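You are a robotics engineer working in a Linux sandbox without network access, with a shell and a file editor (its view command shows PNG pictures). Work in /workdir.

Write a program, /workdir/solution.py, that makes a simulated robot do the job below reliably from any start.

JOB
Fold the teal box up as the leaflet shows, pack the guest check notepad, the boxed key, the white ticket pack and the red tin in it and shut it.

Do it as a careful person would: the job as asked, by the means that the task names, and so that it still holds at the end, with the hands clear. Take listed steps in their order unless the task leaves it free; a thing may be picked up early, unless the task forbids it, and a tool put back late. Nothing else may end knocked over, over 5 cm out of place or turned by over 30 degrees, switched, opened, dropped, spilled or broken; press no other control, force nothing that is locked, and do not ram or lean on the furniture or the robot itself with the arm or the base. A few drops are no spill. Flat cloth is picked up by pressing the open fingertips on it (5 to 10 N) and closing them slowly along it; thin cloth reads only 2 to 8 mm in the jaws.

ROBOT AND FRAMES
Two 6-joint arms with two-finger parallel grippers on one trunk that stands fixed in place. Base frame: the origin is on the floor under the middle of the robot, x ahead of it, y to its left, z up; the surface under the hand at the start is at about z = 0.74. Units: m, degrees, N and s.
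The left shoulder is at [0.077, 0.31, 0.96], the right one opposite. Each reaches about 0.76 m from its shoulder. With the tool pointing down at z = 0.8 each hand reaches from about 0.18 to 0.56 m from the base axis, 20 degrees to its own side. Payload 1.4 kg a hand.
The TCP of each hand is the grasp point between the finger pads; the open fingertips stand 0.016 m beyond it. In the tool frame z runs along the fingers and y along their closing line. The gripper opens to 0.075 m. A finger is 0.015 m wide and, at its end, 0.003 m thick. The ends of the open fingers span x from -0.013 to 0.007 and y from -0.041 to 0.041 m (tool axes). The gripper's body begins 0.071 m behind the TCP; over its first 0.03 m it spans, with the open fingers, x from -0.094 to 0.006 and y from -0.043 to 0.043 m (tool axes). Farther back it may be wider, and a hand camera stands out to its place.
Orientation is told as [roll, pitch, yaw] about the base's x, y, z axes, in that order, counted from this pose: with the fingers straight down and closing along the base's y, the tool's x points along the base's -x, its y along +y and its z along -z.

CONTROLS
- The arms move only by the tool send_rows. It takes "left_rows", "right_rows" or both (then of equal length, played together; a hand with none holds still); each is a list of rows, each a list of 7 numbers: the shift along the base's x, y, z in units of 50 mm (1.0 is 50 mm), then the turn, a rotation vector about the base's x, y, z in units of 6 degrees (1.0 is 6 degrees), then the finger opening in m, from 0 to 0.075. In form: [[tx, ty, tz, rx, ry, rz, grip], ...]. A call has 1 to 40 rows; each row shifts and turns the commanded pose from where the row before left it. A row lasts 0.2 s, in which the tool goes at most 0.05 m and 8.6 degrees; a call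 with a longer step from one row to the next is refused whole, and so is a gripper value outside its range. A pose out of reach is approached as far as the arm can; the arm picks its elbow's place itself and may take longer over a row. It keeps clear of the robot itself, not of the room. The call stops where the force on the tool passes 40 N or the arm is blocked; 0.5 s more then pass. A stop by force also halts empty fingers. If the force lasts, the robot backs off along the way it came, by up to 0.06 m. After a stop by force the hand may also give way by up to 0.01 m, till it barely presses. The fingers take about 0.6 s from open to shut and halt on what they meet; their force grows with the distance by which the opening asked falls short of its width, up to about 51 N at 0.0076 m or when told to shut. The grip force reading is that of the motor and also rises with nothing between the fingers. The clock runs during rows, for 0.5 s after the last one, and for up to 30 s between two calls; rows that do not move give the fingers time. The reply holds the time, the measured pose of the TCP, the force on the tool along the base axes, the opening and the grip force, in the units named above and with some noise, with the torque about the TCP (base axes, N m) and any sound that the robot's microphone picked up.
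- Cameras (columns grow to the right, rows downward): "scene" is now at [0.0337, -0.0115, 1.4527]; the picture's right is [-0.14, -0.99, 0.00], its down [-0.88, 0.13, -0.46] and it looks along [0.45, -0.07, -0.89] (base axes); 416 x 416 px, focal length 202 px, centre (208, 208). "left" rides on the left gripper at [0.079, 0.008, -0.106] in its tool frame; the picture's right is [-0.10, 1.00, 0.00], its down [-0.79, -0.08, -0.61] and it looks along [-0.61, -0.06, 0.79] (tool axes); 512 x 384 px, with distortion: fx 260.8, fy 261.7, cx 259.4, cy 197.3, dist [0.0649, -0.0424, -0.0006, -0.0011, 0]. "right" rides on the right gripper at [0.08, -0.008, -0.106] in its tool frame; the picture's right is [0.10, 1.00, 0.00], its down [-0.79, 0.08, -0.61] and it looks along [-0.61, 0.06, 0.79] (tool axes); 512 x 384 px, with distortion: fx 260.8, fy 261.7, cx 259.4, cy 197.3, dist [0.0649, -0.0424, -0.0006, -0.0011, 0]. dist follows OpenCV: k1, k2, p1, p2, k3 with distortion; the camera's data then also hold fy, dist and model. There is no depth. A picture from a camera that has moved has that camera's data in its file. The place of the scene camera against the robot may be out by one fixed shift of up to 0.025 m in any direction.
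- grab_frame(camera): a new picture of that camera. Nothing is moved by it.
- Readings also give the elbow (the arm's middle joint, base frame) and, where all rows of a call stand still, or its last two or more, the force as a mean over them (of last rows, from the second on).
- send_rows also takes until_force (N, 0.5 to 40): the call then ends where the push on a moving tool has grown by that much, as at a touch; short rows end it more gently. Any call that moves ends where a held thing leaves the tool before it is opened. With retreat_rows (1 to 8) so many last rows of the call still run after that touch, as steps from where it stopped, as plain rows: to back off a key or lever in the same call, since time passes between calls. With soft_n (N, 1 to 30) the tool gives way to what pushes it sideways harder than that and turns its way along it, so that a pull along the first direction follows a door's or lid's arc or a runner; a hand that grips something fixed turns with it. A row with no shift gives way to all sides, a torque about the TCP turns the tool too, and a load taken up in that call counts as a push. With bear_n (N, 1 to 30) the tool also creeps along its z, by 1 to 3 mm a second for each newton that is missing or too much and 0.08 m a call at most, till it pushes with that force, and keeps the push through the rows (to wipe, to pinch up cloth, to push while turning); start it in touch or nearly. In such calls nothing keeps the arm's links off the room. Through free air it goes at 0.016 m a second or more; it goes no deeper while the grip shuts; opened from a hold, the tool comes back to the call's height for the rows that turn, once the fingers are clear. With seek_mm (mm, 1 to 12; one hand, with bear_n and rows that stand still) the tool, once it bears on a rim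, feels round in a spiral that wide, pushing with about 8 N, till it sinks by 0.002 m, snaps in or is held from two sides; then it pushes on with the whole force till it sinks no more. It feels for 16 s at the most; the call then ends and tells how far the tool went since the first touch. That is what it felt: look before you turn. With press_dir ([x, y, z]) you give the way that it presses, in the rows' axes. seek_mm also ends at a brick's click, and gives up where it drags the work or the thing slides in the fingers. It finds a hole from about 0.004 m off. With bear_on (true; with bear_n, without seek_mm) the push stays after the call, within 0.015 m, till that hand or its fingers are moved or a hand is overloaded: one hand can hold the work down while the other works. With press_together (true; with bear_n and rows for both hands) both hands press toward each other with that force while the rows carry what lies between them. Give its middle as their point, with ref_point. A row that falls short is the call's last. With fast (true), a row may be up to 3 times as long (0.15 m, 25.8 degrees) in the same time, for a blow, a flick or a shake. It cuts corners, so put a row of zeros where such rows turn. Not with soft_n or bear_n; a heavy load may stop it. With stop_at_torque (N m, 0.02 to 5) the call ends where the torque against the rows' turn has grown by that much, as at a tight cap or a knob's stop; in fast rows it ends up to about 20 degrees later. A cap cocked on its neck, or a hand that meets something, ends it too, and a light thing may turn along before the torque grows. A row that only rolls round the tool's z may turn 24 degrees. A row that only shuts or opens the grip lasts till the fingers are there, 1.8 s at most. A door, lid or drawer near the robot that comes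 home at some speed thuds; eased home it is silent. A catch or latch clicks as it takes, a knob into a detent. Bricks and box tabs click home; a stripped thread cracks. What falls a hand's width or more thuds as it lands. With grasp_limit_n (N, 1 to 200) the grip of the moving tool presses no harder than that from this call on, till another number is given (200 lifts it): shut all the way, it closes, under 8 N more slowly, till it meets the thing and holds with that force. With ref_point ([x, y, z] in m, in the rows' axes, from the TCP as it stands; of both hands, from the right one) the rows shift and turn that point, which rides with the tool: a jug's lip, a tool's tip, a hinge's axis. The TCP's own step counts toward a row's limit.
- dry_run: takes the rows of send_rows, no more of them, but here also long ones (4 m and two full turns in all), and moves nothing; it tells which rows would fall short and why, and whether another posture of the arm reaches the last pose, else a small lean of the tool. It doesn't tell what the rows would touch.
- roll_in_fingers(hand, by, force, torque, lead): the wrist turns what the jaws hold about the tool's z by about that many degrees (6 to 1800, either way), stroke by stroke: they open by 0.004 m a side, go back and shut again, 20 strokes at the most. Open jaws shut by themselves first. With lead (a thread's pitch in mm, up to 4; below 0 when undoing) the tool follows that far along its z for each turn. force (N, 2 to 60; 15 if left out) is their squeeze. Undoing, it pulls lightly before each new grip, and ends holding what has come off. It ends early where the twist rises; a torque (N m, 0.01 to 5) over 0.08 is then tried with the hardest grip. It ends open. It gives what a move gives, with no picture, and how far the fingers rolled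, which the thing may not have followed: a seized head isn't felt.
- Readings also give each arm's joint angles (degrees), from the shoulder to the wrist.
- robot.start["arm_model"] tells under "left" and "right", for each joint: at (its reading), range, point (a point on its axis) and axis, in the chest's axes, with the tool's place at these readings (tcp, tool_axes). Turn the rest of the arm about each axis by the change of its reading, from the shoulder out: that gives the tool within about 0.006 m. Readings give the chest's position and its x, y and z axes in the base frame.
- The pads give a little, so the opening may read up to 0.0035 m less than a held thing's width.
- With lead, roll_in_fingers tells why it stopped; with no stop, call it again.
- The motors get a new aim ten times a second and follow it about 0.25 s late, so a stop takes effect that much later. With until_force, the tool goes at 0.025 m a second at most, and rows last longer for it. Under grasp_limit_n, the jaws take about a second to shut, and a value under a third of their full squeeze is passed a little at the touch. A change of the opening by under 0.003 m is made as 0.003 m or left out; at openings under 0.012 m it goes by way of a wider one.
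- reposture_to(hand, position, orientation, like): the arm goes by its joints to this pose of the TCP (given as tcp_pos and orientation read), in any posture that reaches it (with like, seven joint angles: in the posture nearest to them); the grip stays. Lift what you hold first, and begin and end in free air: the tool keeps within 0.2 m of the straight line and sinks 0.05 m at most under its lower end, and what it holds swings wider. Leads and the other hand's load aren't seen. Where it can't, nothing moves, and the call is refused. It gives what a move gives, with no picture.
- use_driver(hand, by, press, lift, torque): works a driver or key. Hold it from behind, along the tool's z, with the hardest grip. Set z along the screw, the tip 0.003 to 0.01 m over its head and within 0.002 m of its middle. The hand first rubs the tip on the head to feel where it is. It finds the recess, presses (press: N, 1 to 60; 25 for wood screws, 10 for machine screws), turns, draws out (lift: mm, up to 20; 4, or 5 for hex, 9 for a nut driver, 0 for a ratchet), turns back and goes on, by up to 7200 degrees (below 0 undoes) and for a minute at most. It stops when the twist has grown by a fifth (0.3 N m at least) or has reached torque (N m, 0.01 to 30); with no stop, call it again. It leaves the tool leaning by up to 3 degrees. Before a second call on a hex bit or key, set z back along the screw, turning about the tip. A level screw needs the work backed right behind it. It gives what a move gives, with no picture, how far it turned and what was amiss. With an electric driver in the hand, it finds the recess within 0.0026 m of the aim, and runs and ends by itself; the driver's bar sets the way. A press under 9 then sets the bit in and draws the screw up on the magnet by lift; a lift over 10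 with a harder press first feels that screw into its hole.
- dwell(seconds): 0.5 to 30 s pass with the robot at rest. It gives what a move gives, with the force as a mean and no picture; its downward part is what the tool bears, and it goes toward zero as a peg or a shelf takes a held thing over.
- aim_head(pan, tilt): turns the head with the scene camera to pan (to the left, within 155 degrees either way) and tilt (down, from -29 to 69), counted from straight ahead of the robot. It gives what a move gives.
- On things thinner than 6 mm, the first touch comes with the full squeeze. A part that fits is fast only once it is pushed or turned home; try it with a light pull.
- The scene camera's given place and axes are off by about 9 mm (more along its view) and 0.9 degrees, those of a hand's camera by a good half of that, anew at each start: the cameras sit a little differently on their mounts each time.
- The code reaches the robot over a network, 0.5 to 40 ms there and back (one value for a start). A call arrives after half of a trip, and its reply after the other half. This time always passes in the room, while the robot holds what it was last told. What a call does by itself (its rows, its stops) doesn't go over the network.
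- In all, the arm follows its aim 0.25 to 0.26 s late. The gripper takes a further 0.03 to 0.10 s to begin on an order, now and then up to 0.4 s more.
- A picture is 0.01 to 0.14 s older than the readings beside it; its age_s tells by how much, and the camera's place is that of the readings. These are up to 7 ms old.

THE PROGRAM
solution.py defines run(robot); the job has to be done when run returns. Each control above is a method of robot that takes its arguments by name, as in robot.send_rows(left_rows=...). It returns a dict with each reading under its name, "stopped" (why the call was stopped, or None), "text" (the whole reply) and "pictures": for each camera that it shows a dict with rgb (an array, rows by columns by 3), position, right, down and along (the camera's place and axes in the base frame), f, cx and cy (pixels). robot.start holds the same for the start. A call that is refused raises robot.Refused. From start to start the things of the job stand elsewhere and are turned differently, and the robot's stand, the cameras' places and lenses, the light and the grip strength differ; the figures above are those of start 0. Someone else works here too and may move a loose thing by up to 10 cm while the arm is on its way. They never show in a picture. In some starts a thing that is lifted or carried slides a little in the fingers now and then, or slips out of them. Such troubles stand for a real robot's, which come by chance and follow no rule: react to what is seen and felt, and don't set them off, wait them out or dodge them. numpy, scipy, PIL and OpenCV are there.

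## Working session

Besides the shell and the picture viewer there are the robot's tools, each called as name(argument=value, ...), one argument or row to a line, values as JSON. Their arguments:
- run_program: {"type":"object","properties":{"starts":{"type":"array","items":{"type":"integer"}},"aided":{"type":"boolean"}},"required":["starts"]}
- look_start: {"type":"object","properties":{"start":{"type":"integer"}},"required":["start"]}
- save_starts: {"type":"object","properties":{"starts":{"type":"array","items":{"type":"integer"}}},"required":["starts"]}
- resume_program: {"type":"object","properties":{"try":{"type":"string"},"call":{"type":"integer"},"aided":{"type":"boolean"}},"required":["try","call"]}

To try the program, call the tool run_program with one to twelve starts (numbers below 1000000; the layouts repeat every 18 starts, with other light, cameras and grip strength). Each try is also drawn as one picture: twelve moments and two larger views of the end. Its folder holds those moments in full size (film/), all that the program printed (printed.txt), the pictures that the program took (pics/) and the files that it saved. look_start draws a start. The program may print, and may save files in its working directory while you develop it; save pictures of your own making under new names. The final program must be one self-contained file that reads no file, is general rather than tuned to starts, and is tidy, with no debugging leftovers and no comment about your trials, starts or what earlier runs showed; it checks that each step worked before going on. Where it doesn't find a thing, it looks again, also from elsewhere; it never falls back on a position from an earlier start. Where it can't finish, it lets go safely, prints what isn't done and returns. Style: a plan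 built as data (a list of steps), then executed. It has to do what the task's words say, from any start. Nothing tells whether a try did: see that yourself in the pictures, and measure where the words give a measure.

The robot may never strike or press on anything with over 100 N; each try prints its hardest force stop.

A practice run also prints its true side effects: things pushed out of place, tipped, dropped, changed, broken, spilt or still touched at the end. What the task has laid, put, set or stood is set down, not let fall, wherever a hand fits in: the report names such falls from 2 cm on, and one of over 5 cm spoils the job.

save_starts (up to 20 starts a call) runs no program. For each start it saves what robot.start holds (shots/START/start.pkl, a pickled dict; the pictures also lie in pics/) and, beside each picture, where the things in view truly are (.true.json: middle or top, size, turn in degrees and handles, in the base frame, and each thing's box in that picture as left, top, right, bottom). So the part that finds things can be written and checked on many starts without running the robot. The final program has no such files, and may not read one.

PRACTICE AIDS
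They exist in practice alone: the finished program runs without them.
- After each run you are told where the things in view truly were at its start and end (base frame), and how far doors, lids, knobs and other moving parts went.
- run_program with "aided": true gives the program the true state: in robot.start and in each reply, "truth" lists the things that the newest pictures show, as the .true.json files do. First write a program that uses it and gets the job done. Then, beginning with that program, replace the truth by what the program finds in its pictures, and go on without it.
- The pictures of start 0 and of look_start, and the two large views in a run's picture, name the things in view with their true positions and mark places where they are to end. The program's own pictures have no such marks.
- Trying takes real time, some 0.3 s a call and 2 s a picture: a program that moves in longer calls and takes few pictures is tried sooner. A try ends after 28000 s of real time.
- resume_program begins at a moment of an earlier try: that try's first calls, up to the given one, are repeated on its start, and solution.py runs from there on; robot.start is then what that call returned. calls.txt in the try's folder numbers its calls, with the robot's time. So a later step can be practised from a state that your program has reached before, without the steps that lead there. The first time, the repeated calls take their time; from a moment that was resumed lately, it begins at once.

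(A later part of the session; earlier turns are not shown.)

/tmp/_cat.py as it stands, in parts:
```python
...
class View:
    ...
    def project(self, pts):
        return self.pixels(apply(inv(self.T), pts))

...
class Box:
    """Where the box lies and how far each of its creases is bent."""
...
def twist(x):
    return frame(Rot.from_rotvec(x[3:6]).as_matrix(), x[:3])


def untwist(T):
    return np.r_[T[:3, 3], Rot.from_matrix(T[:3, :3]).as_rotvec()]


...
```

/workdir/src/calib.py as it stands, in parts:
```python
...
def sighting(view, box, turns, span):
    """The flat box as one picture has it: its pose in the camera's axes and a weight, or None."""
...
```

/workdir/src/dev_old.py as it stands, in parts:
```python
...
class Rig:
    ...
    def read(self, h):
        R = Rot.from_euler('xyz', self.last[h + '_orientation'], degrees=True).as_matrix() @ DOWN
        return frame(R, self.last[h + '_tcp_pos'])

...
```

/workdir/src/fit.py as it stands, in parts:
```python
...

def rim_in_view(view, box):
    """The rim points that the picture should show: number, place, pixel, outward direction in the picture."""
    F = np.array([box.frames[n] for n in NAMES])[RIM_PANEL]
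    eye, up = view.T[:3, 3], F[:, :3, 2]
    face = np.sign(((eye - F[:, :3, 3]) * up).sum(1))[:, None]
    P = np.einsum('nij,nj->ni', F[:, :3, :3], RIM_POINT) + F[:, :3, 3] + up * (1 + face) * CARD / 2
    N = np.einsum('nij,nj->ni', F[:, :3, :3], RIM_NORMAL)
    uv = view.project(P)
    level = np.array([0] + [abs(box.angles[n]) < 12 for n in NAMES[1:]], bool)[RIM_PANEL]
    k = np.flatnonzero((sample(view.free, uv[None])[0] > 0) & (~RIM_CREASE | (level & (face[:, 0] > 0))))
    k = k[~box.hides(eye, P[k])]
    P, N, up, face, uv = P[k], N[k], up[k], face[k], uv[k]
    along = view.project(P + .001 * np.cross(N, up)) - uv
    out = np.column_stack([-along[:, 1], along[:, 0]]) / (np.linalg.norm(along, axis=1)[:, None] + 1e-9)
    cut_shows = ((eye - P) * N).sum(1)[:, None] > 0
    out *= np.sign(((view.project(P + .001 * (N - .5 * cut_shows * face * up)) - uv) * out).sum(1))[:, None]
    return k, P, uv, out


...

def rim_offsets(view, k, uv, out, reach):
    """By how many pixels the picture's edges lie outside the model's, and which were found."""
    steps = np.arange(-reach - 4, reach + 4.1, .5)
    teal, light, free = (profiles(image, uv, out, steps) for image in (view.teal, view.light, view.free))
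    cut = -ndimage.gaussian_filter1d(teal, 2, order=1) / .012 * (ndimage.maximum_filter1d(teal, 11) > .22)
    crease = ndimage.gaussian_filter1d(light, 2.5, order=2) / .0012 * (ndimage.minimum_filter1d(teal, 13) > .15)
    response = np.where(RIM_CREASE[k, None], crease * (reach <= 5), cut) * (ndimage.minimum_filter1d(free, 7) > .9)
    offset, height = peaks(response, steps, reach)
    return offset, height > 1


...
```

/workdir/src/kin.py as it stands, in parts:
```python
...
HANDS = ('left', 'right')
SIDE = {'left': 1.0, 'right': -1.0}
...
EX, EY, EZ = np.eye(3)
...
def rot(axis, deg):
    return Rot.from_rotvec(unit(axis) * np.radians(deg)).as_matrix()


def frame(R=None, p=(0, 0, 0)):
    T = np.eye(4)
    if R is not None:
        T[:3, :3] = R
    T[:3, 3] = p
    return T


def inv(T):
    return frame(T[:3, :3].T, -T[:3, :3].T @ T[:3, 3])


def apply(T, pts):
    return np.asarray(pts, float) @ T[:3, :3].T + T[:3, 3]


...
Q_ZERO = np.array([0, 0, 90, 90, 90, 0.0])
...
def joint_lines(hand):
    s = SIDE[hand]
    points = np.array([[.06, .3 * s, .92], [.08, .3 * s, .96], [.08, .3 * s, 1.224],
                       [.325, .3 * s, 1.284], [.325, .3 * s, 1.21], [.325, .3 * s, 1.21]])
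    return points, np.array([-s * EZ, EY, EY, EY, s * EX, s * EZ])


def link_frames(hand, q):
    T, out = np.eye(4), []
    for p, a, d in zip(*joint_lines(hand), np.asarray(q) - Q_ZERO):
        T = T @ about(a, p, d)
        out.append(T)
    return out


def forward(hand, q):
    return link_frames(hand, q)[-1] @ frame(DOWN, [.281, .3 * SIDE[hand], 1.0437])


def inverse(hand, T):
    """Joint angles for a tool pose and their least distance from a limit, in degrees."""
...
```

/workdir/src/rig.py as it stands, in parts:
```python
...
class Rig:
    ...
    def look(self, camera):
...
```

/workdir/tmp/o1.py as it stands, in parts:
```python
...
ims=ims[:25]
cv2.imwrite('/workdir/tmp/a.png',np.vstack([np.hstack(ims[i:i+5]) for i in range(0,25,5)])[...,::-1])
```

run_program(
  starts=[0,5,8,9],
  aided=true,
)

```text
start 0: the program ran to its end; ended at 73 s after 35 calls; force stops 0; side effects: none; picture: runs/012_start0/film.png
truly, at the start (base frame, m): teal box middle [0.442, -0.293, 0.741], turned -3.0 degrees; guest check notepad middle [0.525, 0.176, 0.748], turned 109.0 degrees; teal box inside top [0.442, -0.292, 0.742], turned -3.0 degrees; boxed key middle [0.41, 0.143, 0.748], turned -101.0 degrees; white ticket pack middle [0.635, 0.149, 0.748], turned 20.0 degrees; red tin middle [0.408, 0.257, 0.748], turned 173.0 degrees; teal box left back ear middle [0.318, -0.186, 0.741], turned to 0.0 degrees (shut 90.0, open 0.0); teal box left lid wing middle [0.332, -0.084, 0.741], turned to 0.0 degrees (shut 90.0, open 0.0); teal box left side middle [0.313, -0.288, 0.741], turned to 0.0 degrees (shut 90.0, open 0.0); teal box back wall middle [0.446, -0.191, 0.741], turned to -0.0 degrees (shut 90.0, open 0.0); teal box lid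 middle [0.451, -0.093, 0.741], turned to 0.0 degrees (shut 90.0, open 0.0); teal box left front ear middle [0.309, -0.389, 0.741], turned to -0.0 degrees (shut 90.0, open 0.0); teal box lid flap middle [0.455, 0.001, 0.741], turned to -0.0 degrees (shut 90.0, open 0.0); teal box front wall middle [0.437, -0.396, 0.741], turned to -0.0 degrees (shut 90.0, open 0.0); teal box right back ear middle [0.575, -0.198, 0.741], turned to 0.0 degrees (shut 90.0, open 0.0); teal box right lid wing middle [0.57, -0.095, 0.741], turned to 0.0 degrees (shut 90.0, open 0.0)
truly, at the end (base frame, m): teal box middle [0.442, -0.293, 0.741], turned -3.0 degrees; guest check notepad middle [0.525, 0.176, 0.748], turned 109.0 degrees; teal box inside top [0.442, -0.292, 0.742], turned -3.0 degrees; boxed key middle [0.41, 0.143, 0.748], turned -101.0 degrees; white ticket pack middle [0.635, 0.149, 0.748], turned 20.0 degrees; red tin middle [0.408, 0.257, 0.748], turned 173.0 degrees; teal box left front ear middle [0.309, -0.389, 0.741], turned to -0.0 degrees (shut 90.0, open 0.0); teal box left side middle [0.313, -0.288, 0.741], turned to 0.0 degrees (shut 90.0, open 0.0); teal box inner wall middle [0.434, -0.455, 0.741], turned to -0.0 degrees (shut 90.0, open 0.0); teal box wall top middle [0.436, -0.425, 0.741], turned to -0.0 degrees (shut 90.0, open 0.0); short divider middle [0.366, -0.625, 0.755], turned -90.0 degrees; teal box front wall middle [0.437, -0.396, 0.741], turned to -0.0 degrees (shut 90.0, open 0.0); short divider middle [0.4, -0.625, 0.755], turned -90.0 degrees; divider rest middle [0.4, -0.625, 0.746], turned -90.0 degrees; long divider middle [0.434, -0.625, 0.755], turned -90.0 degrees; teal box left back ear middle [0.318, -0.186, 0.741], turned to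 0.0 degrees (shut 90.0, open 0.0)
truly, parts that move: teal box left back ear turns from 90 (shut) to 0 (open) degrees: 0 at the start, 0 to 0 on the way, 0 at the end; teal box left lid wing turns from 90 (shut) to 0 (open) degrees: 0 at the start, 0 to 0 on the way, 0 at the end; teal box left side turns from 90 (shut) to 0 (open) degrees: 0 at the start, 0 to 0 on the way, 0 at the end; teal box back wall turns from 90 (shut) to 0 (open) degrees: -0 at the start, -0 to -0 on the way, -0 at the end; teal box lid turns from 90 (shut) to 0 (open) degrees: 0 at the start, 0 to 0 on the way, 0 at the end; teal box left front ear turns from 90 (shut) to 0 (open) degrees: -0 at the start, -0 to -0 on the way, -0 at the end; teal box lid flap turns from 90 (shut) to 0 (open) degrees: -0 at the start, -0 to -0 on the way, -0 at the end; teal box front wall turns from 90 (shut) to 0 (open) degrees: -0 at the start, -0 to -0 on the way, -0 at the end
15 box err [3.837 0.616 2.089] 0.2
left [ 0.249 -0.268  0.352 -1.862  1.295  0.463] [3.737 1.766 2.451 0.265 0.418 0.214]
right [ 0.879 -1.047  0.611 -1.443  1.856  2.46 ] [  2.538  -1.047 -10.241   0.169  -0.639  -0.501]

start 5: the program ran to its end; ended at 76 s after 35 calls; force stops 0; side effects: none; picture: runs/012_start5/film.png
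truly, at the start (base frame, m): teal box middle [0.424, -0.185, 0.741], turned -167.0 degrees; guest check notepad middle [0.521, 0.139, 0.748], turned -79.0 degrees; teal box inside top [0.424, -0.186, 0.742], turned -167.0 degrees; boxed key middle [0.365, 0.148, 0.748], turned 172.0 degrees; white ticket pack middle [0.651, 0.155, 0.748], turned 156.0 degrees; red tin middle [0.628, 0.068, 0.748], turned -110.0 degrees; teal box right front ear middle [0.276, -0.116, 0.741], turned to -0.0 degrees (shut 90.0, open 0.0); teal box front wall middle [0.4, -0.085, 0.741], turned to -0.0 degrees (shut 90.0, open 0.0); teal box wall top middle [0.393, -0.056, 0.741], turned to -0.0 degrees (shut 90.0, open 0.0); teal box inner wall middle [0.387, -0.028, 0.741], turned to -0.0 degrees (shut 90.0, open 0.0); teal box right side middle [0.299, -0.214, 0.741], turned to 0.0 degrees (shut 90.0, open 0.0); teal box left front ear middle [0.525, -0.057, 0.741], turned to -0.0 degrees (shut 90.0, open 0.0); teal box right back ear middle [0.322, -0.313, 0.741], turned to 0.0 degrees (shut 90.0, open 0.0); teal box back wall middle [0.447, -0.284, 0.741], turned to -0.0 degrees (shut 90.0, open 0.0); teal box left side middle [0.549, -0.155, 0.741], turned to 0.0 degrees (shut 90.0, open 0.0); teal box left back ear middle [0.572, -0.254, 0.741], turned to 0.0 degrees (shut 90.0, open 0.0)
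truly, at the end (base frame, m): teal box middle [0.424, -0.185, 0.741], turned -167.0 degrees; guest check notepad middle [0.521, 0.139, 0.748], turned -79.0 degrees; teal box inside top [0.424, -0.186, 0.742], turned -167.0 degrees; boxed key middle [0.365, 0.148, 0.748], turned 172.0 degrees; white ticket pack middle [0.651, 0.155, 0.748], turned 156.0 degrees; red tin middle [0.628, 0.068, 0.748], turned -110.0 degrees; teal box right lid wing middle [0.355, -0.411, 0.741], turned to 0.0 degrees (shut 90.0, open 0.0); teal box right back ear middle [0.322, -0.313, 0.741], turned to 0.0 degrees (shut 90.0, open 0.0); short divider middle [0.366, -0.625, 0.755], turned -90.0 degrees; short divider middle [0.4, -0.625, 0.755], turned -90.0 degrees; teal box lid middle [0.47, -0.38, 0.741], turned to 0.0 degrees (shut 90.0, open 0.0); divider rest middle [0.4, -0.625, 0.746], turned -90.0 degrees; teal box lid flap middle [0.492, -0.472, 0.741], turned to -0.0 degrees (shut 90.0, open 0.0); teal box right side middle [0.299, -0.214, 0.741], turned to 0.0 degrees (shut 90.0, open 0.0); long divider middle [0.434, -0.625, 0.755], turned -90.0 degrees; teal box back wall middle [0.447, -0.284, 0.741], turned to -0.0 degrees (shut 90.0, open 0.0)
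truly, parts that move: teal box right front ear turns from 90 (shut) to 0 (open) degrees: -0 at the start, -0 to -0 on the way, -0 at the end; teal box front wall turns from 90 (shut) to 0 (open) degrees: -0 at the start, -0 to -0 on the way, -0 at the end; teal box wall top turns from 90 (shut) to 0 (open) degrees: -0 at the start, -0 to -0 on the way, -0 at the end; teal box inner wall turns from 90 (shut) to 0 (open) degrees: -0 at the start, -0 to -0 on the way, -0 at the end; teal box right side turns from 90 (shut) to 0 (open) degrees: 0 at the start, 0 to 0 on the way, 0 at the end; teal box left front ear turns from 90 (shut) to 0 (open) degrees: -0 at the start, -0 to -0 on the way, -0 at the end; teal box right back ear turns from 90 (shut) to 0 (open) degrees: 0 at the start, 0 to 0 on the way, 0 at the end; teal box back wall turns from 90 (shut) to 0 (open) degrees: -0 at the start, -0 to -0 on the way, -0 at the end
15 box err [-26.32   -9.132   3.377] -0.93
left [1.518 0.104 0.379 2.837 1.629 3.282] [-3.447  0.472  7.602 -0.444 -0.1   -0.048]
right [-0.953 -0.66   0.99   6.194  0.805 -4.177] [ 4.009  2.927  8.889 -0.466 -0.341 -0.466]

start 8: the program ran to its end; ended at 69 s after 33 calls; force stops 0; side effects: none; picture: runs/012_start8/film.png
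truly, at the start (base frame, m): teal box middle [0.376, -0.389, 0.741], turned 2.0 degrees; guest check notepad middle [0.379, 0.043, 0.748], turned 139.0 degrees; teal box inside top [0.376, -0.388, 0.742], turned 2.0 degrees; boxed key middle [0.616, 0.057, 0.748], turned 48.0 degrees; white ticket pack middle [0.5, 0.131, 0.748], turned -98.0 degrees; red tin middle [0.517, -0.064, 0.748], turned 4.0 degrees; teal box left back ear middle [0.245, -0.292, 0.741], turned to 0.0 degrees (shut 90.0, open 0.0); teal box back wall middle [0.373, -0.287, 0.741], turned to -0.0 degrees (shut 90.0, open 0.0); teal box left lid wing middle [0.251, -0.189, 0.741], turned to 0.0 degrees (shut 90.0, open 0.0); teal box lid middle [0.37, -0.189, 0.741], turned to 0.0 degrees (shut 90.0, open 0.0); teal box left side middle [0.248, -0.394, 0.741], turned to 0.0 degrees (shut 90.0, open 0.0); teal box lid flap middle [0.367, -0.094, 0.741], turned to -0.0 degrees (shut 90.0, open 0.0); teal box right back ear middle [0.501, -0.284, 0.741], turned to 0.0 degrees (shut 90.0, open 0.0); teal box right lid wing middle [0.489, -0.181, 0.741], turned to 0.0 degrees (shut 90.0, open 0.0); teal box right side middle [0.505, -0.385, 0.741], turned to 0.0 degrees (shut 90.0, open 0.0); teal box left front ear middle [0.252, -0.495, 0.741], turned to -0.0 degrees (shut 90.0, open 0.0)
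truly, at the end (base frame, m): teal box middle [0.376, -0.389, 0.741], turned 2.0 degrees; guest check notepad middle [0.379, 0.043, 0.748], turned 139.0 degrees; teal box inside top [0.376, -0.388, 0.742], turned 2.0 degrees; boxed key middle [0.616, 0.057, 0.748], turned 48.0 degrees; white ticket pack middle [0.5, 0.131, 0.748], turned -98.0 degrees; red tin middle [0.517, -0.064, 0.748], turned 4.0 degrees; teal box left lid wing middle [0.251, -0.189, 0.741], turned to 0.0 degrees (shut 90.0, open 0.0); teal box lid flap middle [0.367, -0.094, 0.741], turned to -0.0 degrees (shut 90.0, open 0.0); teal box lid middle [0.37, -0.189, 0.741], turned to 0.0 degrees (shut 90.0, open 0.0); teal box left front ear middle [0.252, -0.495, 0.741], turned to -0.0 degrees (shut 90.0, open 0.0); teal box left side middle [0.248, -0.394, 0.741], turned to 0.0 degrees (shut 90.0, open 0.0); teal box left back ear middle [0.245, -0.292, 0.741], turned to 0.0 degrees (shut 90.0, open 0.0); teal box front wall middle [0.38, -0.492, 0.741], turned to -0.0 degrees (shut 90.0, open 0.0); teal box wall top middle [0.381, -0.521, 0.741], turned to -0.0 degrees (shut 90.0, open 0.0); teal box inner wall middle [0.382, -0.551, 0.741], turned to -0.0 degrees (shut 90.0, open 0.0); teal box back wall middle [0.373, -0.287, 0.741], turned to -0.0 degrees (shut 90.0, open 0.0)
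truly, parts that move: teal box left back ear turns from 90 (shut) to 0 (open) degrees: 0 at the start, 0 to 0 on the way, 0 at the end; teal box back wall turns from 90 (shut) to 0 (open) degrees: -0 at the start, -0 to -0 on the way, -0 at the end; teal box left lid wing turns from 90 (shut) to 0 (open) degrees: 0 at the start, 0 to 0 on the way, 0 at the end; teal box lid turns from 90 (shut) to 0 (open) degrees: 0 at the start, 0 to 0 on the way, 0 at the end; teal box left side turns from 90 (shut) to 0 (open) degrees: 0 at the start, 0 to 0 on the way, 0 at the end; teal box lid flap turns from 90 (shut) to 0 (open) degrees: -0 at the start, -0 to -0 on the way, -0 at the end; teal box right back ear turns from 90 (shut) to 0 (open) degrees: 0 at the start, 0 to 0 on the way, 0 at the end; teal box right lid wing turns from 90 (shut) to 0 (open) degrees: 0 at the start, 0 to 0 on the way, 0 at the end
  ! 33 ['travel', 'calibrate', 'main'] None ["left hand out of reach, approached as far as the arm can: row 11 (row 11: the arm would meet the robot's body; short by 0.006 m and 2.0 degrees)"]
Traceback (most recent call last):
  File "solution.py", line 666, in run
    main(rig)
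    ~~~~^^^^^
  File "solution.py", line 674, in main
    box = calibrate(rig)
  File "solution.py", line 610, in calibrate
    rig.travel({hand: T}, rest=2)
    ~~~~~~~~~~^^^^^^^^^^^^^^^^^^^
  File "solution.py", line 513, in travel
    raise Failed(f"an arm was stopped on its way: {self.reply['stopped'] or 'out of reach'}")
<run_path>.Failed: an arm was stopped on its way: out of reach

start 9: the program ran to its end; ended at 70 s after 33 calls; force stops 0; side effects: none; picture: runs/012_start9/film.png
truly, at the start (base frame, m): teal box middle [0.486, -0.332, 0.741], turned 38.0 degrees; guest check notepad middle [0.552, 0.13, 0.748], turned -171.0 degrees; teal box inside top [0.485, -0.331, 0.742], turned 38.0 degrees; boxed key middle [0.4, 0.094, 0.748], turned 91.0 degrees; white ticket pack middle [0.681, 0.037, 0.748], turned -118.0 degrees; red tin middle [0.519, 0.012, 0.748], turned -148.0 degrees; teal box lid middle [0.363, -0.174, 0.741], turned to 0.0 degrees (shut 90.0, open 0.0); teal box left lid wing middle [0.267, -0.244, 0.741], turned to 0.0 degrees (shut 90.0, open 0.0); teal box back wall middle [0.423, -0.252, 0.741], turned to -0.0 degrees (shut 90.0, open 0.0); teal box lid flap middle [0.305, -0.099, 0.741], turned to 0.0 degrees (shut 90.0, open 0.0); teal box left back ear middle [0.322, -0.331, 0.741], turned to 0.0 degrees (shut 90.0, open 0.0); teal box right lid wing middle [0.454, -0.098, 0.741], turned to 0.0 degrees (shut 90.0, open 0.0); teal box right back ear middle [0.525, -0.173, 0.741], turned to 0.0 degrees (shut 90.0, open 0.0); teal box left side middle [0.384, -0.411, 0.741], turned to 0.0 degrees (shut 90.0, open 0.0); teal box right side middle [0.587, -0.253, 0.741], turned to -0.0 degrees (shut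 90.0, open 0.0); teal box front wall middle [0.549, -0.413, 0.741], turned to -0.0 degrees (shut 90.0, open 0.0)
truly, at the end (base frame, m): teal box middle [0.486, -0.332, 0.741], turned 38.0 degrees; guest check notepad middle [0.552, 0.13, 0.748], turned -171.0 degrees; teal box inside top [0.485, -0.331, 0.742], turned 38.0 degrees; boxed key middle [0.4, 0.094, 0.748], turned 91.0 degrees; white ticket pack middle [0.681, 0.037, 0.748], turned -118.0 degrees; red tin middle [0.519, 0.012, 0.748], turned -148.0 degrees; teal box lid flap middle [0.305, -0.099, 0.741], turned to 0.0 degrees (shut 90.0, open 0.0); teal box lid middle [0.363, -0.174, 0.741], turned to 0.0 degrees (shut 90.0, open 0.0); teal box left lid wing middle [0.267, -0.244, 0.741], turned to 0.0 degrees (shut 90.0, open 0.0); teal box right lid wing middle [0.454, -0.098, 0.741], turned to 0.0 degrees (shut 90.0, open 0.0); teal box left back ear middle [0.322, -0.331, 0.741], turned to 0.0 degrees (shut 90.0, open 0.0); teal box left side middle [0.384, -0.411, 0.741], turned to 0.0 degrees (shut 90.0, open 0.0); teal box back wall middle [0.423, -0.252, 0.741], turned to -0.0 degrees (shut 90.0, open 0.0); teal box left front ear middle [0.447, -0.491, 0.741], turned to -0.0 degrees (shut 90.0, open 0.0); teal box right back ear middle [0.525, -0.173, 0.741], turned to 0.0 degrees (shut 90.0, open 0.0); short divider middle [0.416, -0.675, 0.755], turned -90.0 degrees
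truly, parts that move: teal box lid turns from 90 (shut) to 0 (open) degrees: 0 at the start, 0 to 0 on the way, 0 at the end; teal box left lid wing turns from 90 (shut) to 0 (open) degrees: 0 at the start, 0 to 0 on the way, 0 at the end; teal box back wall turns from 90 (shut) to 0 (open) degrees: -0 at the start, -0 to -0 on the way, -0 at the end; teal box lid flap turns from 90 (shut) to 0 (open) degrees: 0 at the start, 0 to 0 on the way, 0 at the end; teal box left back ear turns from 90 (shut) to 0 (open) degrees: 0 at the start, 0 to 0 on the way, 0 at the end; teal box right lid wing turns from 90 (shut) to 0 (open) degrees: 0 at the start, 0 to 0 on the way, 0 at the end; teal box right back ear turns from 90 (shut) to 0 (open) degrees: 0 at the start, 0 to 0 on the way, 0 at the end; teal box left side turns from 90 (shut) to 0 (open) degrees: 0 at the start, 0 to 0 on the way, 0 at the end
  ! 33 ['travel', 'calibrate', 'main'] None ["left hand out of reach, approached as far as the arm can: row 11 (row 11: the arm would meet the robot's body; short by 0.007 m and 1.0 degrees)"]
Traceback (most recent call last):
  File "solution.py", line 666, in run
    main(rig)
    ~~~~^^^^^
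  File "solution.py", line 674, in main
    box = calibrate(rig)
  File "solution.py", line 610, in calibrate
    rig.travel({hand: T}, rest=2)
    ~~~~~~~~~~^^^^^^^^^^^^^^^^^^^
  File "solution.py", line 513, in travel
    raise Failed(f"an arm was stopped on its way: {self.reply['stopped'] or 'out of reach'}")
<run_path>.Failed: an arm was stopped on its way: out of reach
```

```bash
cd /workdir/tmp; cat > lib.py <<'E'
import sys,pickle,glob,os
CORE=['kin.py','body.py','cam.py','box.py','fit.py','rig.py','calib.py']
def load(*files):
    src=''.join(open('/workdir/src/'+f).read() for f in files)
    g={}; open('/tmp/_cat.py','w').write(src); exec(compile(src,'/tmp/_cat.py','exec'),g); return {k:v for k,v in g.items() if not k.startswith('__')}
def log(run):
    return pickle.load(open(glob.glob(f'/workdir/runs/{run}*/log.pkl')[0],'rb'))
def replay(G,r,cal=None):
    """a Rig standing at a log record"""
    class R:
        start=r;Refused=KeyError
        def grab_frame(s,camera): return r
    rig=G['Rig'](R());c=cal or r
    rig.offsets=dict(c['offsets']);rig.mounts=dict(c['mounts'])
    return rig
def view_of(G,r,cal=None):
    return replay(G,r,cal).look(r['args']['camera'])
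TN = {'front': 'front wall', 'top': 'wall top', 'inner': 'inner wall', 'back': 'back wall', 'lid': 'lid', 'flap': 'lid flap'}
for _n, _w in (('-', 'left'), ('+', 'right')):
    TN.update({'side' + _n: _w + ' side', 'wing' + _n: _w + ' lid wing', 'front ear' + _n: _w + ' front ear', 'back ear' + _n: _w + ' back ear'})
def tbox(G,r):
    T=r['true'];b=T['teal box']
    return G['Box'](G['frame'](G['rot'](G['EZ'],b['yaw']),[*b['centre'][:2],.74]),{n:T.get('teal box '+t,{}).get('now',0.) for n,t in TN.items()})
E
cat > c1.py <<'E'
from lib import *
G=load(*CORE);globals().update(G)
np.set_printoptions(precision=2,suppress=True,linewidth=200)
D={}
for run in sys.argv[1:]:
  for f in sorted(glob.glob(f'../runs/{run}*/log.pkl')):
    L=pickle.load(open(f,'rb'));k=f.split('/')[2];D[k]=[]
    for i,r in enumerate(L):
        if r['control']=='grab_frame' and L[i-1]['control']=='send_rows' and r['args']['camera']!='scene':
            v=view_of(G,r,L[-1]);B=tbox(G,r);s=sighting(v,B,range(-12,13,3),.06)
            if s is None or np.linalg.norm(v.tool[:2,3]-[.24,.45*SIDE[v.camera]])<.02: continue
            h=v.camera;q=inverse(h,v.tool)[0]
            rows=np.array(L[i-1]['args'][h+'_rows']);aim=r['aim'][h]
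            D[k].append(dict(h=h,q=q,mount=inv(v.tool)@v.told,seen=s[1],W=s[2],B=B.T,lag=inverse(h,aim)[0]-q,rgb=v.rgb,view=v,gap=r[h+'_finger_gap']))
            if len(D)==1: print(h,q,(v.tool[:3,3]-aim[:3,3])*1000,'lag',D[k][-1]['lag'],'sd',np.sqrt(np.diag(np.linalg.inv(s[2].T@s[2])))*[1e3,1e3,1e3,57,57,57])
for k in D:
    for d in D[k]: d.pop('view')
pickle.dump(D,open('cal.pkl','wb'))
E
python3 c1.py 012
cat > c2.py <<'E'
from lib import *
G=load(*CORE);globals().update(G)
np.set_printoptions(precision=2,suppress=True,linewidth=200)
D=pickle.load(open('cal.pkl','rb'))
def torques(h,q):
    fr=link_frames(h,q);s=SIDE[h];pts,ax=joint_lines(h)
    com=[(1,[.08,.3*s,1.09],1.47),(2,[.2,.3*s,1.278],.98),(3,[.36,.3*s,1.27],.47),(4,[.325,.3*s,1.21],.4),(5,[.3,.3*s,1.14],.75)]
    t=np.zeros(6)
    for j in range(6):
        p=apply(fr[j],pts[j]);a=fr[j][:3,:3]@ax[j]
        for l,c,m in com:
            if l>=j: t[j]+=a@np.cross(apply(fr[l],c)-p,[0,0,-9.81*m])
    return t
for k in D:
  for h in HANDS:
    S=[d for d in D[k] if d['h']==h]
    for d in S: d['t']=torques(h,d['q'])
    for mode in('off','sag','gain','lag'):
        def errs(p):
            o=[]
            for d in S:
                dq=p[:6]*[1.2,1.2,1.2,3,3,3]
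                if mode=='sag': dq=dq+p[15:]*d['t']*[0,.3,.3,1,1,1]
                if mode=='gain': dq=dq+p[15:]*(d['q']-Q_ZERO)*.01
                if mode=='lag': dq=dq+p[15:]*d['lag']*.5
                C=forward(h,d['q']+dq)@d['mount']@twist(p[6:12]*[.004,.004,.004,.007,.007,.007])
                o.append(untwist(inv(C@d['seen'])@d['B']@frame(rot(EZ,p[14]*.3),[p[12]*.0004,p[13]*.0004,0])))
            return np.array(o)
        s=least_squares(lambda p:np.r_[np.concatenate([d['W']@e for d,e in zip(S,errs(p))]),p],np.zeros(21));p=s.x
        print(k,h,mode,len(S),'chi2',round(2*s.cost),'prior',round(p@p),'rms',np.sqrt((errs(p)**2).mean(0))*[1e3,1e3,1e3,57,57,57],*(('off',p[:6]*[1.2,1.2,1.2,3,3,3],p[6:9]*4) if mode=='off' else (p[15:],)))
E
python3 c2.py
```

```text
right [ 10.75  13.23 115.18  51.49  89.9   -0.15] [ 1.4 -0.2  1.4] lag [ 0.14 -0.05  0.43 -0.28  0.1   0.15] sd [0.63 0.65 1.3  0.29 0.53 0.15]
right [ 16.13  21.56 110.58  71.01  90.4   74.7 ] [ 0.94 -0.87 -0.09] lag [ 0.16  0.05  0.02  0.17 -0.13  0.35] sd [ 2.    2.56 24.34  5.75  5.87  0.85]
right [-21.06  18.12 120.73  49.25  52.08   1.8 ] [ 0.29 -0.64 -0.21] lag [-0.01 -0.18  0.27 -0.21 -0.25 -0.05] sd [0.82 1.24 1.98 0.27 0.26 0.14]
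right [ 30.29  34.06 104.75  75.23 109.08  -9.74] [-0.03 -0.41 -0.55] lag [ 0.31  0.22 -0.18  0.32  0.26 -0.15] sd [0.91 1.64 4.2  0.86 0.54 0.31]
right [ 11.75  -0.95 126.25  37.66 116.21 -51.07] [ 0.51  0.64 -0.39] lag [-0.02 -0.2   0.19 -0.1   0.18  0.  ] sd [0.65 0.63 2.07 0.71 0.31 0.15]
right [ 55.17  33.4   94.88  74.95 124.2   63.12] [ 0.06 -0.35 -1.78] lag [ 0.06  0.22 -0.62  0.83  0.05  0.26] sd [0.82 0.97 0.89 0.19 0.19 0.18]
left [39.76 37.6  65.79 76.4  89.9  -0.14] [-0.2  0.3  0.3] lag [ 0.04  0.33 -0.43  0.31  0.1   0.14] sd [0.63 0.67 0.66 0.16 0.15 0.13]
left [57.41 39.1  78.89 78.13 98.26 58.43] [ 0.09  0.3  -0.08] lag [ 0.11  0.38 -0.55  0.52  0.16  0.17] sd [1.1  0.63 1.   0.19 0.21 0.2 ]
left [ 74.74  32.33  92.66  38.1  121.72  30.23] [-0.32  0.03 -1.68] lag [ 0.05 -0.49  0.52 -0.58  0.19 -0.25] sd [0.7  0.61 0.63 0.13 0.13 0.14]
left [ 17.71  57.52  45.53  77.83  58.32 -34.17] [0.25 1.81 2.66] lag [ 0.15  0.49 -0.23 -0.08 -0.22 -0.01] sd [0.63 0.72 0.63 0.13 0.14 0.13]
left [ 33.37  22.55 108.62  15.74  78.63 -45.28] [ 1.14  0.26 -1.24] lag [ 0.19 -0.39  0.33 -0.14  0.22  0.01] sd [0.66 0.65 0.64 0.13 0.14 0.13]
left [ 42.26  29.12  93.74  48.93  89.6  -79.38] [-0.23  0.76  0.58] lag [ 0.15  0.2  -0.14 -0.06  0.24  0.11] sd [0.63 0.63 0.65 0.14 0.15 0.13]
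left [ 68.31  42.25  77.89  74.63 106.62 -10.44] [0.33 0.28 0.27] lag [ 0.13  0.26 -0.26  0.25  0.14  0.02] sd [0.91 0.62 1.09 0.24 0.18 0.17]
012_start0 left off 7 chi2 84 prior 6 rms [1.28 0.63 1.29 0.18 0.17 0.16] off [ 0.5  -0.34  0.91 -2.3   1.31  0.26] [4.25 0.87 2.02]
012_start0 left sag 7 chi2 61 prior 7 rms [1.02 0.64 0.88 0.13 0.17 0.16] [0.   0.07 0.67 0.25 0.7  0.31]
012_start0 left gain 7 chi2 63 prior 7 rms [1.11 0.54 0.96 0.12 0.17 0.15] [-0.26 -0.69 -0.7  -0.82 -0.72 -0.01]
012_start0 left lag 7 chi2 42 prior 11 rms [1.03 0.31 0.55 0.1  0.1  0.14] [-1.64 -0.44 -0.1  -0.72 -1.01  0.59]
012_start0 right off 6 chi2 44 prior 25 rms [0.95 0.86 2.41 0.65 0.63 0.24] off [ 0.78 -1.25  1.95 -2.6   1.74  2.28] [  2.71   0.26 -13.55]
012_start0 right sag 6 chi2 39 prior 25 rms [0.82 0.83 2.25 0.61 0.63 0.22] [-0.    0.24  0.09  0.25 -0.05  1.09]
012_start0 right gain 6 chi2 41 prior 26 rms [0.99 0.8  2.27 0.6  0.65 0.2 ] [-0.27  0.18 -0.31 -0.25  0.2   0.15]
012_start0 right lag 6 chi2 43 prior 25 rms [0.96 0.89 2.34 0.64 0.64 0.23] [ 0.17  0.28  0.22  0.13 -0.28  0.32]
012_start5 left off 7 chi2 374 prior 88 rms [2.09 1.82 2.48 0.16 0.39 0.19] off [-1.02  0.76 -0.06  2.46  1.68  2.9 ] [-2.42  0.75  9.17]
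012_start5 left sag 7 chi2 245 prior 53 rms [1.97 1.35 1.71 0.31 0.38 0.2 ] [ 0.   -0.08  0.38  0.86  0.19 -0.54]
012_start5 left gain 7 chi2 187 prior 42 rms [1.2  0.83 1.49 0.26 0.34 0.28] [-2.05 -1.31 -0.05 -0.26 -0.67 -0.1 ]
012_start5 left lag 7 chi2 238 prior 64 rms [1.95 1.39 1.24 0.25 0.21 0.23] [-0.34 -1.36 -0.69 -1.32  2.3   0.73]
012_start5 right off 7 chi2 1434 prior 339 rms [5.27 3.55 3.89 0.43 0.37 0.21] off [-0.4   1.79 -4.29  8.86  0.68 -4.28] [ 2.31  1.56 23.04]
012_start5 right sag 7 chi2 1127 prior 257 rms [3.89 3.8  2.76 0.51 0.62 0.18] [ 0.   -0.53  0.88  0.55  0.01  0.91]
012_start5 right gain 7 chi2 587 prior 148 rms [1.7  1.87 2.37 0.37 0.52 0.47] [-4.64 -3.27  0.88  0.73  1.24 -1.57]
012_start5 right lag 7 chi2 861 prior 234 rms [3.1  2.47 2.96 0.4  0.67 0.13] [-4.27 -3.96  1.67 -0.45  3.67 -2.08]
012_start8 left off 6 chi2 116 prior 13 rms [1.52 1.06 2.59 0.29 0.62 0.2 ] off [ 0.23  0.7   0.36 -2.18  0.56  0.15] [-3.82  5.99  6.66]
012_start8 left sag 6 chi2 57 prior 19 rms [1.05 0.55 0.91 0.09 0.41 0.19] [ 0.    0.29  1.19  0.81  1.1  -0.92]
012_start8 left gain 6 chi2 73 prior 21 rms [0.88 0.51 1.41 0.14 0.46 0.17] [-0.07  0.19 -1.3  -2.26 -0.88  0.09]
012_start8 left lag 6 chi2 52 prior 19 rms [1.34 0.61 0.91 0.24 0.44 0.15] [ 0.21  1.59  1.66  0.04 -0.8   1.14]
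012_start8 right off 7 chi2 140 prior 20 rms [0.59 0.9  1.67 0.13 0.27 0.25] off [ 0.9  -1.08  1.72 -2.5   1.97  0.88] [-4.07  6.05  7.36]
012_start8 right sag 7 chi2 92 prior 19 rms [0.63 0.54 1.01 0.18 0.28 0.19] [-0.    0.27  0.28  0.24 -0.57  1.92]
012_start8 right gain 7 chi2 81 prior 22 rms [0.7  0.56 0.95 0.15 0.23 0.16] [-0.74 -0.   -0.97 -0.81  0.96 -0.04]
012_start8 right lag 7 chi2 82 prior 28 rms [0.45 0.83 0.85 0.11 0.2  0.17] [-0.71  0.31 -1.05 -1.76  2.27  1.17]
012_start9 left off 6 chi2 167 prior 9 rms [1.25 1.83 2.02 0.54 0.59 0.19] off [-0.16  0.66  0.43 -0.87  0.54 -1.86] [-2.56  5.16  0.26]
012_start9 left sag 6 chi2 126 prior 10 rms [1.04 1.27 1.48 0.4  0.57 0.21] [-0.    0.4   0.67  0.91  0.24 -0.37]
012_start9 left gain 6 chi2 132 prior 9 rms [0.77 1.26 1.7  0.45 0.55 0.23] [-0.66 -0.32 -0.87 -1.3  -0.31  0.14]
012_start9 left lag 6 chi2 136 prior 18 rms [1.01 1.43 1.78 0.45 0.49 0.19] [-0.25 -0.75 -1.45 -1.29 -0.36  1.47]
012_start9 right off 7 chi2 94 prior 9 rms [0.87 1.15 1.1  0.3  0.27 0.23] off [-0.12 -0.24 -0.02 -0.14  0.27  3.52] [ 3.93 -2.86 -5.16]
012_start9 right sag 7 chi2 68 prior 13 rms [0.75 0.88 1.01 0.23 0.38 0.17] [-0.    0.15 -0.44  0.77  0.15  1.64]
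012_start9 right gain 7 chi2 56 prior 14 rms [0.55 0.79 1.04 0.19 0.35 0.15] [-0.97 -0.11 -0.49 -1.02  0.13 -0.07]
012_start9 right lag 7 chi2 77 prior 11 rms [0.56 1.04 1.18 0.27 0.25 0.21] [-1.03 -0.32  0.56  0.57  0.73  0.08]
```

```bash
cd /workdir/tmp; cat >> lib.py <<'E'
def draw(G,v,box,sc=1.0,label=''):
    import cv2,numpy as np
    im=cv2.resize(v.rgb,None,fx=sc,fy=sc,interpolation=cv2.INTER_CUBIC)
    k,P,uv,out=G['rim_in_view'](v,box)
    if len(k):
        o,f=G['rim_offsets'](v,k,uv,out,3)
        for p,a,b in zip(uv,o,f): cv2.circle(im,tuple(int(x) for x in((p+.5)*sc-.5)*4),int(4*max(sc*.7,1)),(255,255,0) if b and abs(a)<1.2 else (255,0,0),-1,shift=2)
    cv2.putText(im,label,(3,14),0,.5,(255,0,255),2)
    return im
def sheet(ims,cols,out='/workdir/tmp/a.png'):
    import cv2,numpy as np
    H=max(i.shape[0] for i in ims);W=max(i.shape[1] for i in ims)
    ims=[cv2.copyMakeBorder(i,0,H-i.shape[0],0,W-i.shape[1],0) for i in ims]
    while len(ims)%cols: ims.append(ims[0]*0)
    cv2.imwrite(out,np.vstack([np.hstack(ims[i:i+cols]) for i in range(0,len(ims),cols)])[...,::-1])
E
cat > c3.py <<'E'
from lib import *
G=load(*CORE);globals().update(G)
np.set_printoptions(precision=2,suppress=True,linewidth=200)
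L=log('012_start5');ims=[]
for i,r in enumerate(L):
    if r['control']=='grab_frame' and r['args']['camera']=='right':
        v=view_of(G,r,L[-1]);B=tbox(G,r);s=sighting(v,B,range(-12,13,3),.06)
        p=r['pictures']['right']
        if s: ims.append(draw(G,v,Box(v.T@s[1])));print(untwist(inv(B.T)@v.T@s[1])*[1e3,1e3,1e3,57,57,57],p['f'],p['cx'],p['cy'],p.get('age_s'),(inv(v.tool)@v.told)[:3,3]*1000)
sheet(ims,3)
print(L[-1]['chest position'],L[-1]['chest axes'])
for k in(0,5,8,9):
    d=pickle.load(open(f'../shots/{k}/start.pkl','rb'));print(d['chest position'],d['pictures']['right']['f'],d['arm_model']['right']['tcp'])
E
python3 c3.py
```

```text
[25.99  6.47 -1.12  0.59 -0.61 -0.79] 260.8 259.4 197.3 0.025 [  78.5    -7.13 -105.64]
[28.09  2.29  2.76 -0.15 -0.2  -0.87] 260.8 259.4 197.3 0.036 [  78.41   -7.73 -105.61]
[28.45  4.44  2.89 -0.02 -0.42 -0.7 ] 260.8 259.4 197.3 0.04 [  78.62   -6.5  -106.09]
[28.28  4.54  4.58 -0.   -0.66 -1.22] 260.8 259.4 197.3 0.04 [  78.34   -8.08 -105.57]
[29.89  1.28  4.1  -0.38 -0.02 -0.5 ] 260.8 259.4 197.3 0.027 [  78.55   -8.18 -105.93]
[26.61  4.01  1.91 -0.24  0.43 -0.99] 260.8 259.4 197.3 0.025 [  78.59   -7.9  -105.18]
[27.01  5.02  4.29  0.25  0.02 -0.88] 260.8 259.4 197.3 0.051 [  79.09   -8.47 -105.62]
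[26.71  0.24  4.8  -0.87  0.05 -0.49] 260.8 259.4 197.3 0.022 [  78.83   -7.19 -105.5 ]
[-0.0, 0.0001, 0.96] [[1.0, 0.0, 0.0], [0.0, 1.0, 0.0], [0.0, 0.0, 1.0]]
[-0.0001, 0.0, 0.9599] 260.8 [0.2853, -0.173, 0.0668]
[-0.0, 0.0001, 0.96] 260.8 [0.322, -0.089, -0.0103]
[0.0001, -0.0, 0.9599] 260.8 [0.2991, -0.2567, -0.009]
[-0.0001, -0.0001, 0.9602] 260.8 [0.3354, -0.2076, -0.0091]
```

View /workdir/tmp/a.png

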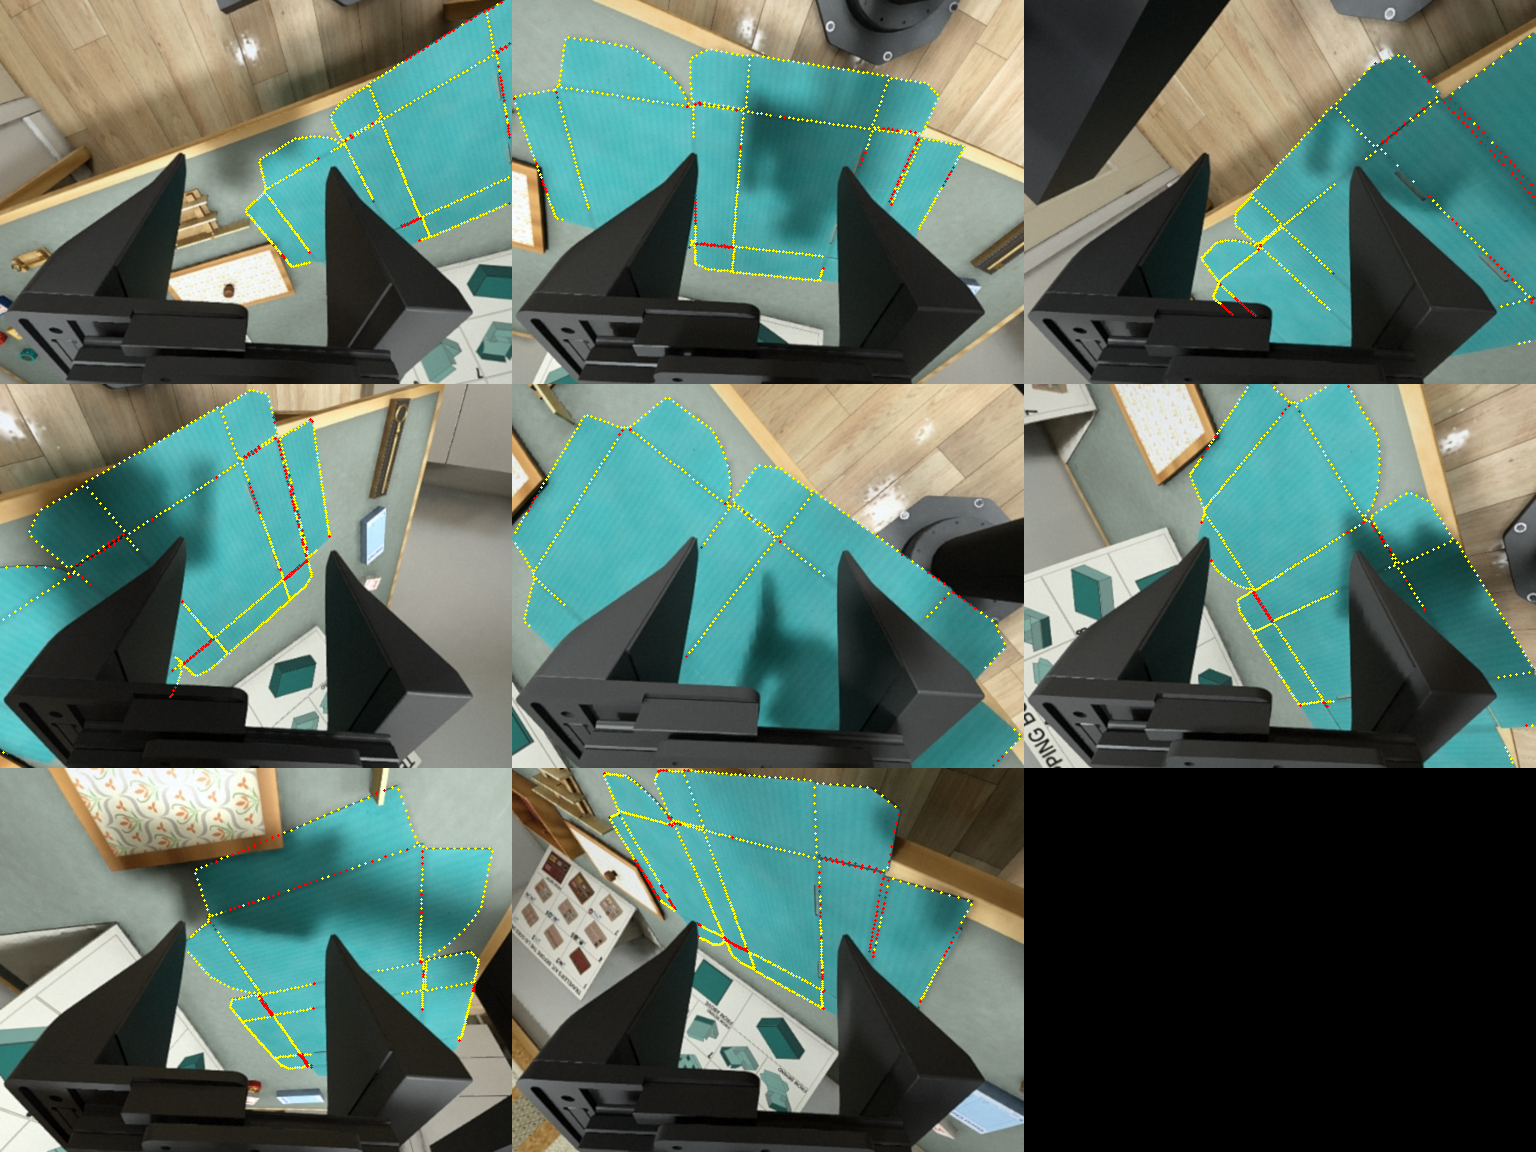

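```bash
cd /workdir/tmp; cat > c4.py <<'E'
from lib import *
G=load(*CORE);globals().update(G)
np.set_printoptions(precision=2,suppress=True,linewidth=200)
L=log('012_start5');ims=[]
S=[r for r in L if r['control']=='grab_frame' and r['args']['camera']=='left']
for r in S[1:7:2]+[r for r in L if r['control']=='grab_frame'][:1]:
    v=view_of(G,r,L[-1]);im=draw(G,v,tbox(G,r),1.5)
    for n,t in r['true'].items():
        if 'size' in t and 'centre' in t and not n.startswith('teal'):
            s=np.array(t['size'])/2;P=apply(frame(rot(EZ,t['yaw']),t['centre']),[[s[0],s[1],s[2]],[s[0],-s[1],s[2]],[-s[0],-s[1],s[2]],[-s[0],s[1],s[2]]])
            uv=v.project(P)
            if abs(uv).max()<2000: cv2.polylines(im,[(uv*1.5).astype(np.int32)],True,(255,0,255),1)
    ims.append(im)
sheet(ims,2)
print(untwist(L[-1]['mounts']['scene']))
E
python3 c4.py
```

```text
[0.01 0.01 0.01 0.01 0.   0.02]
```

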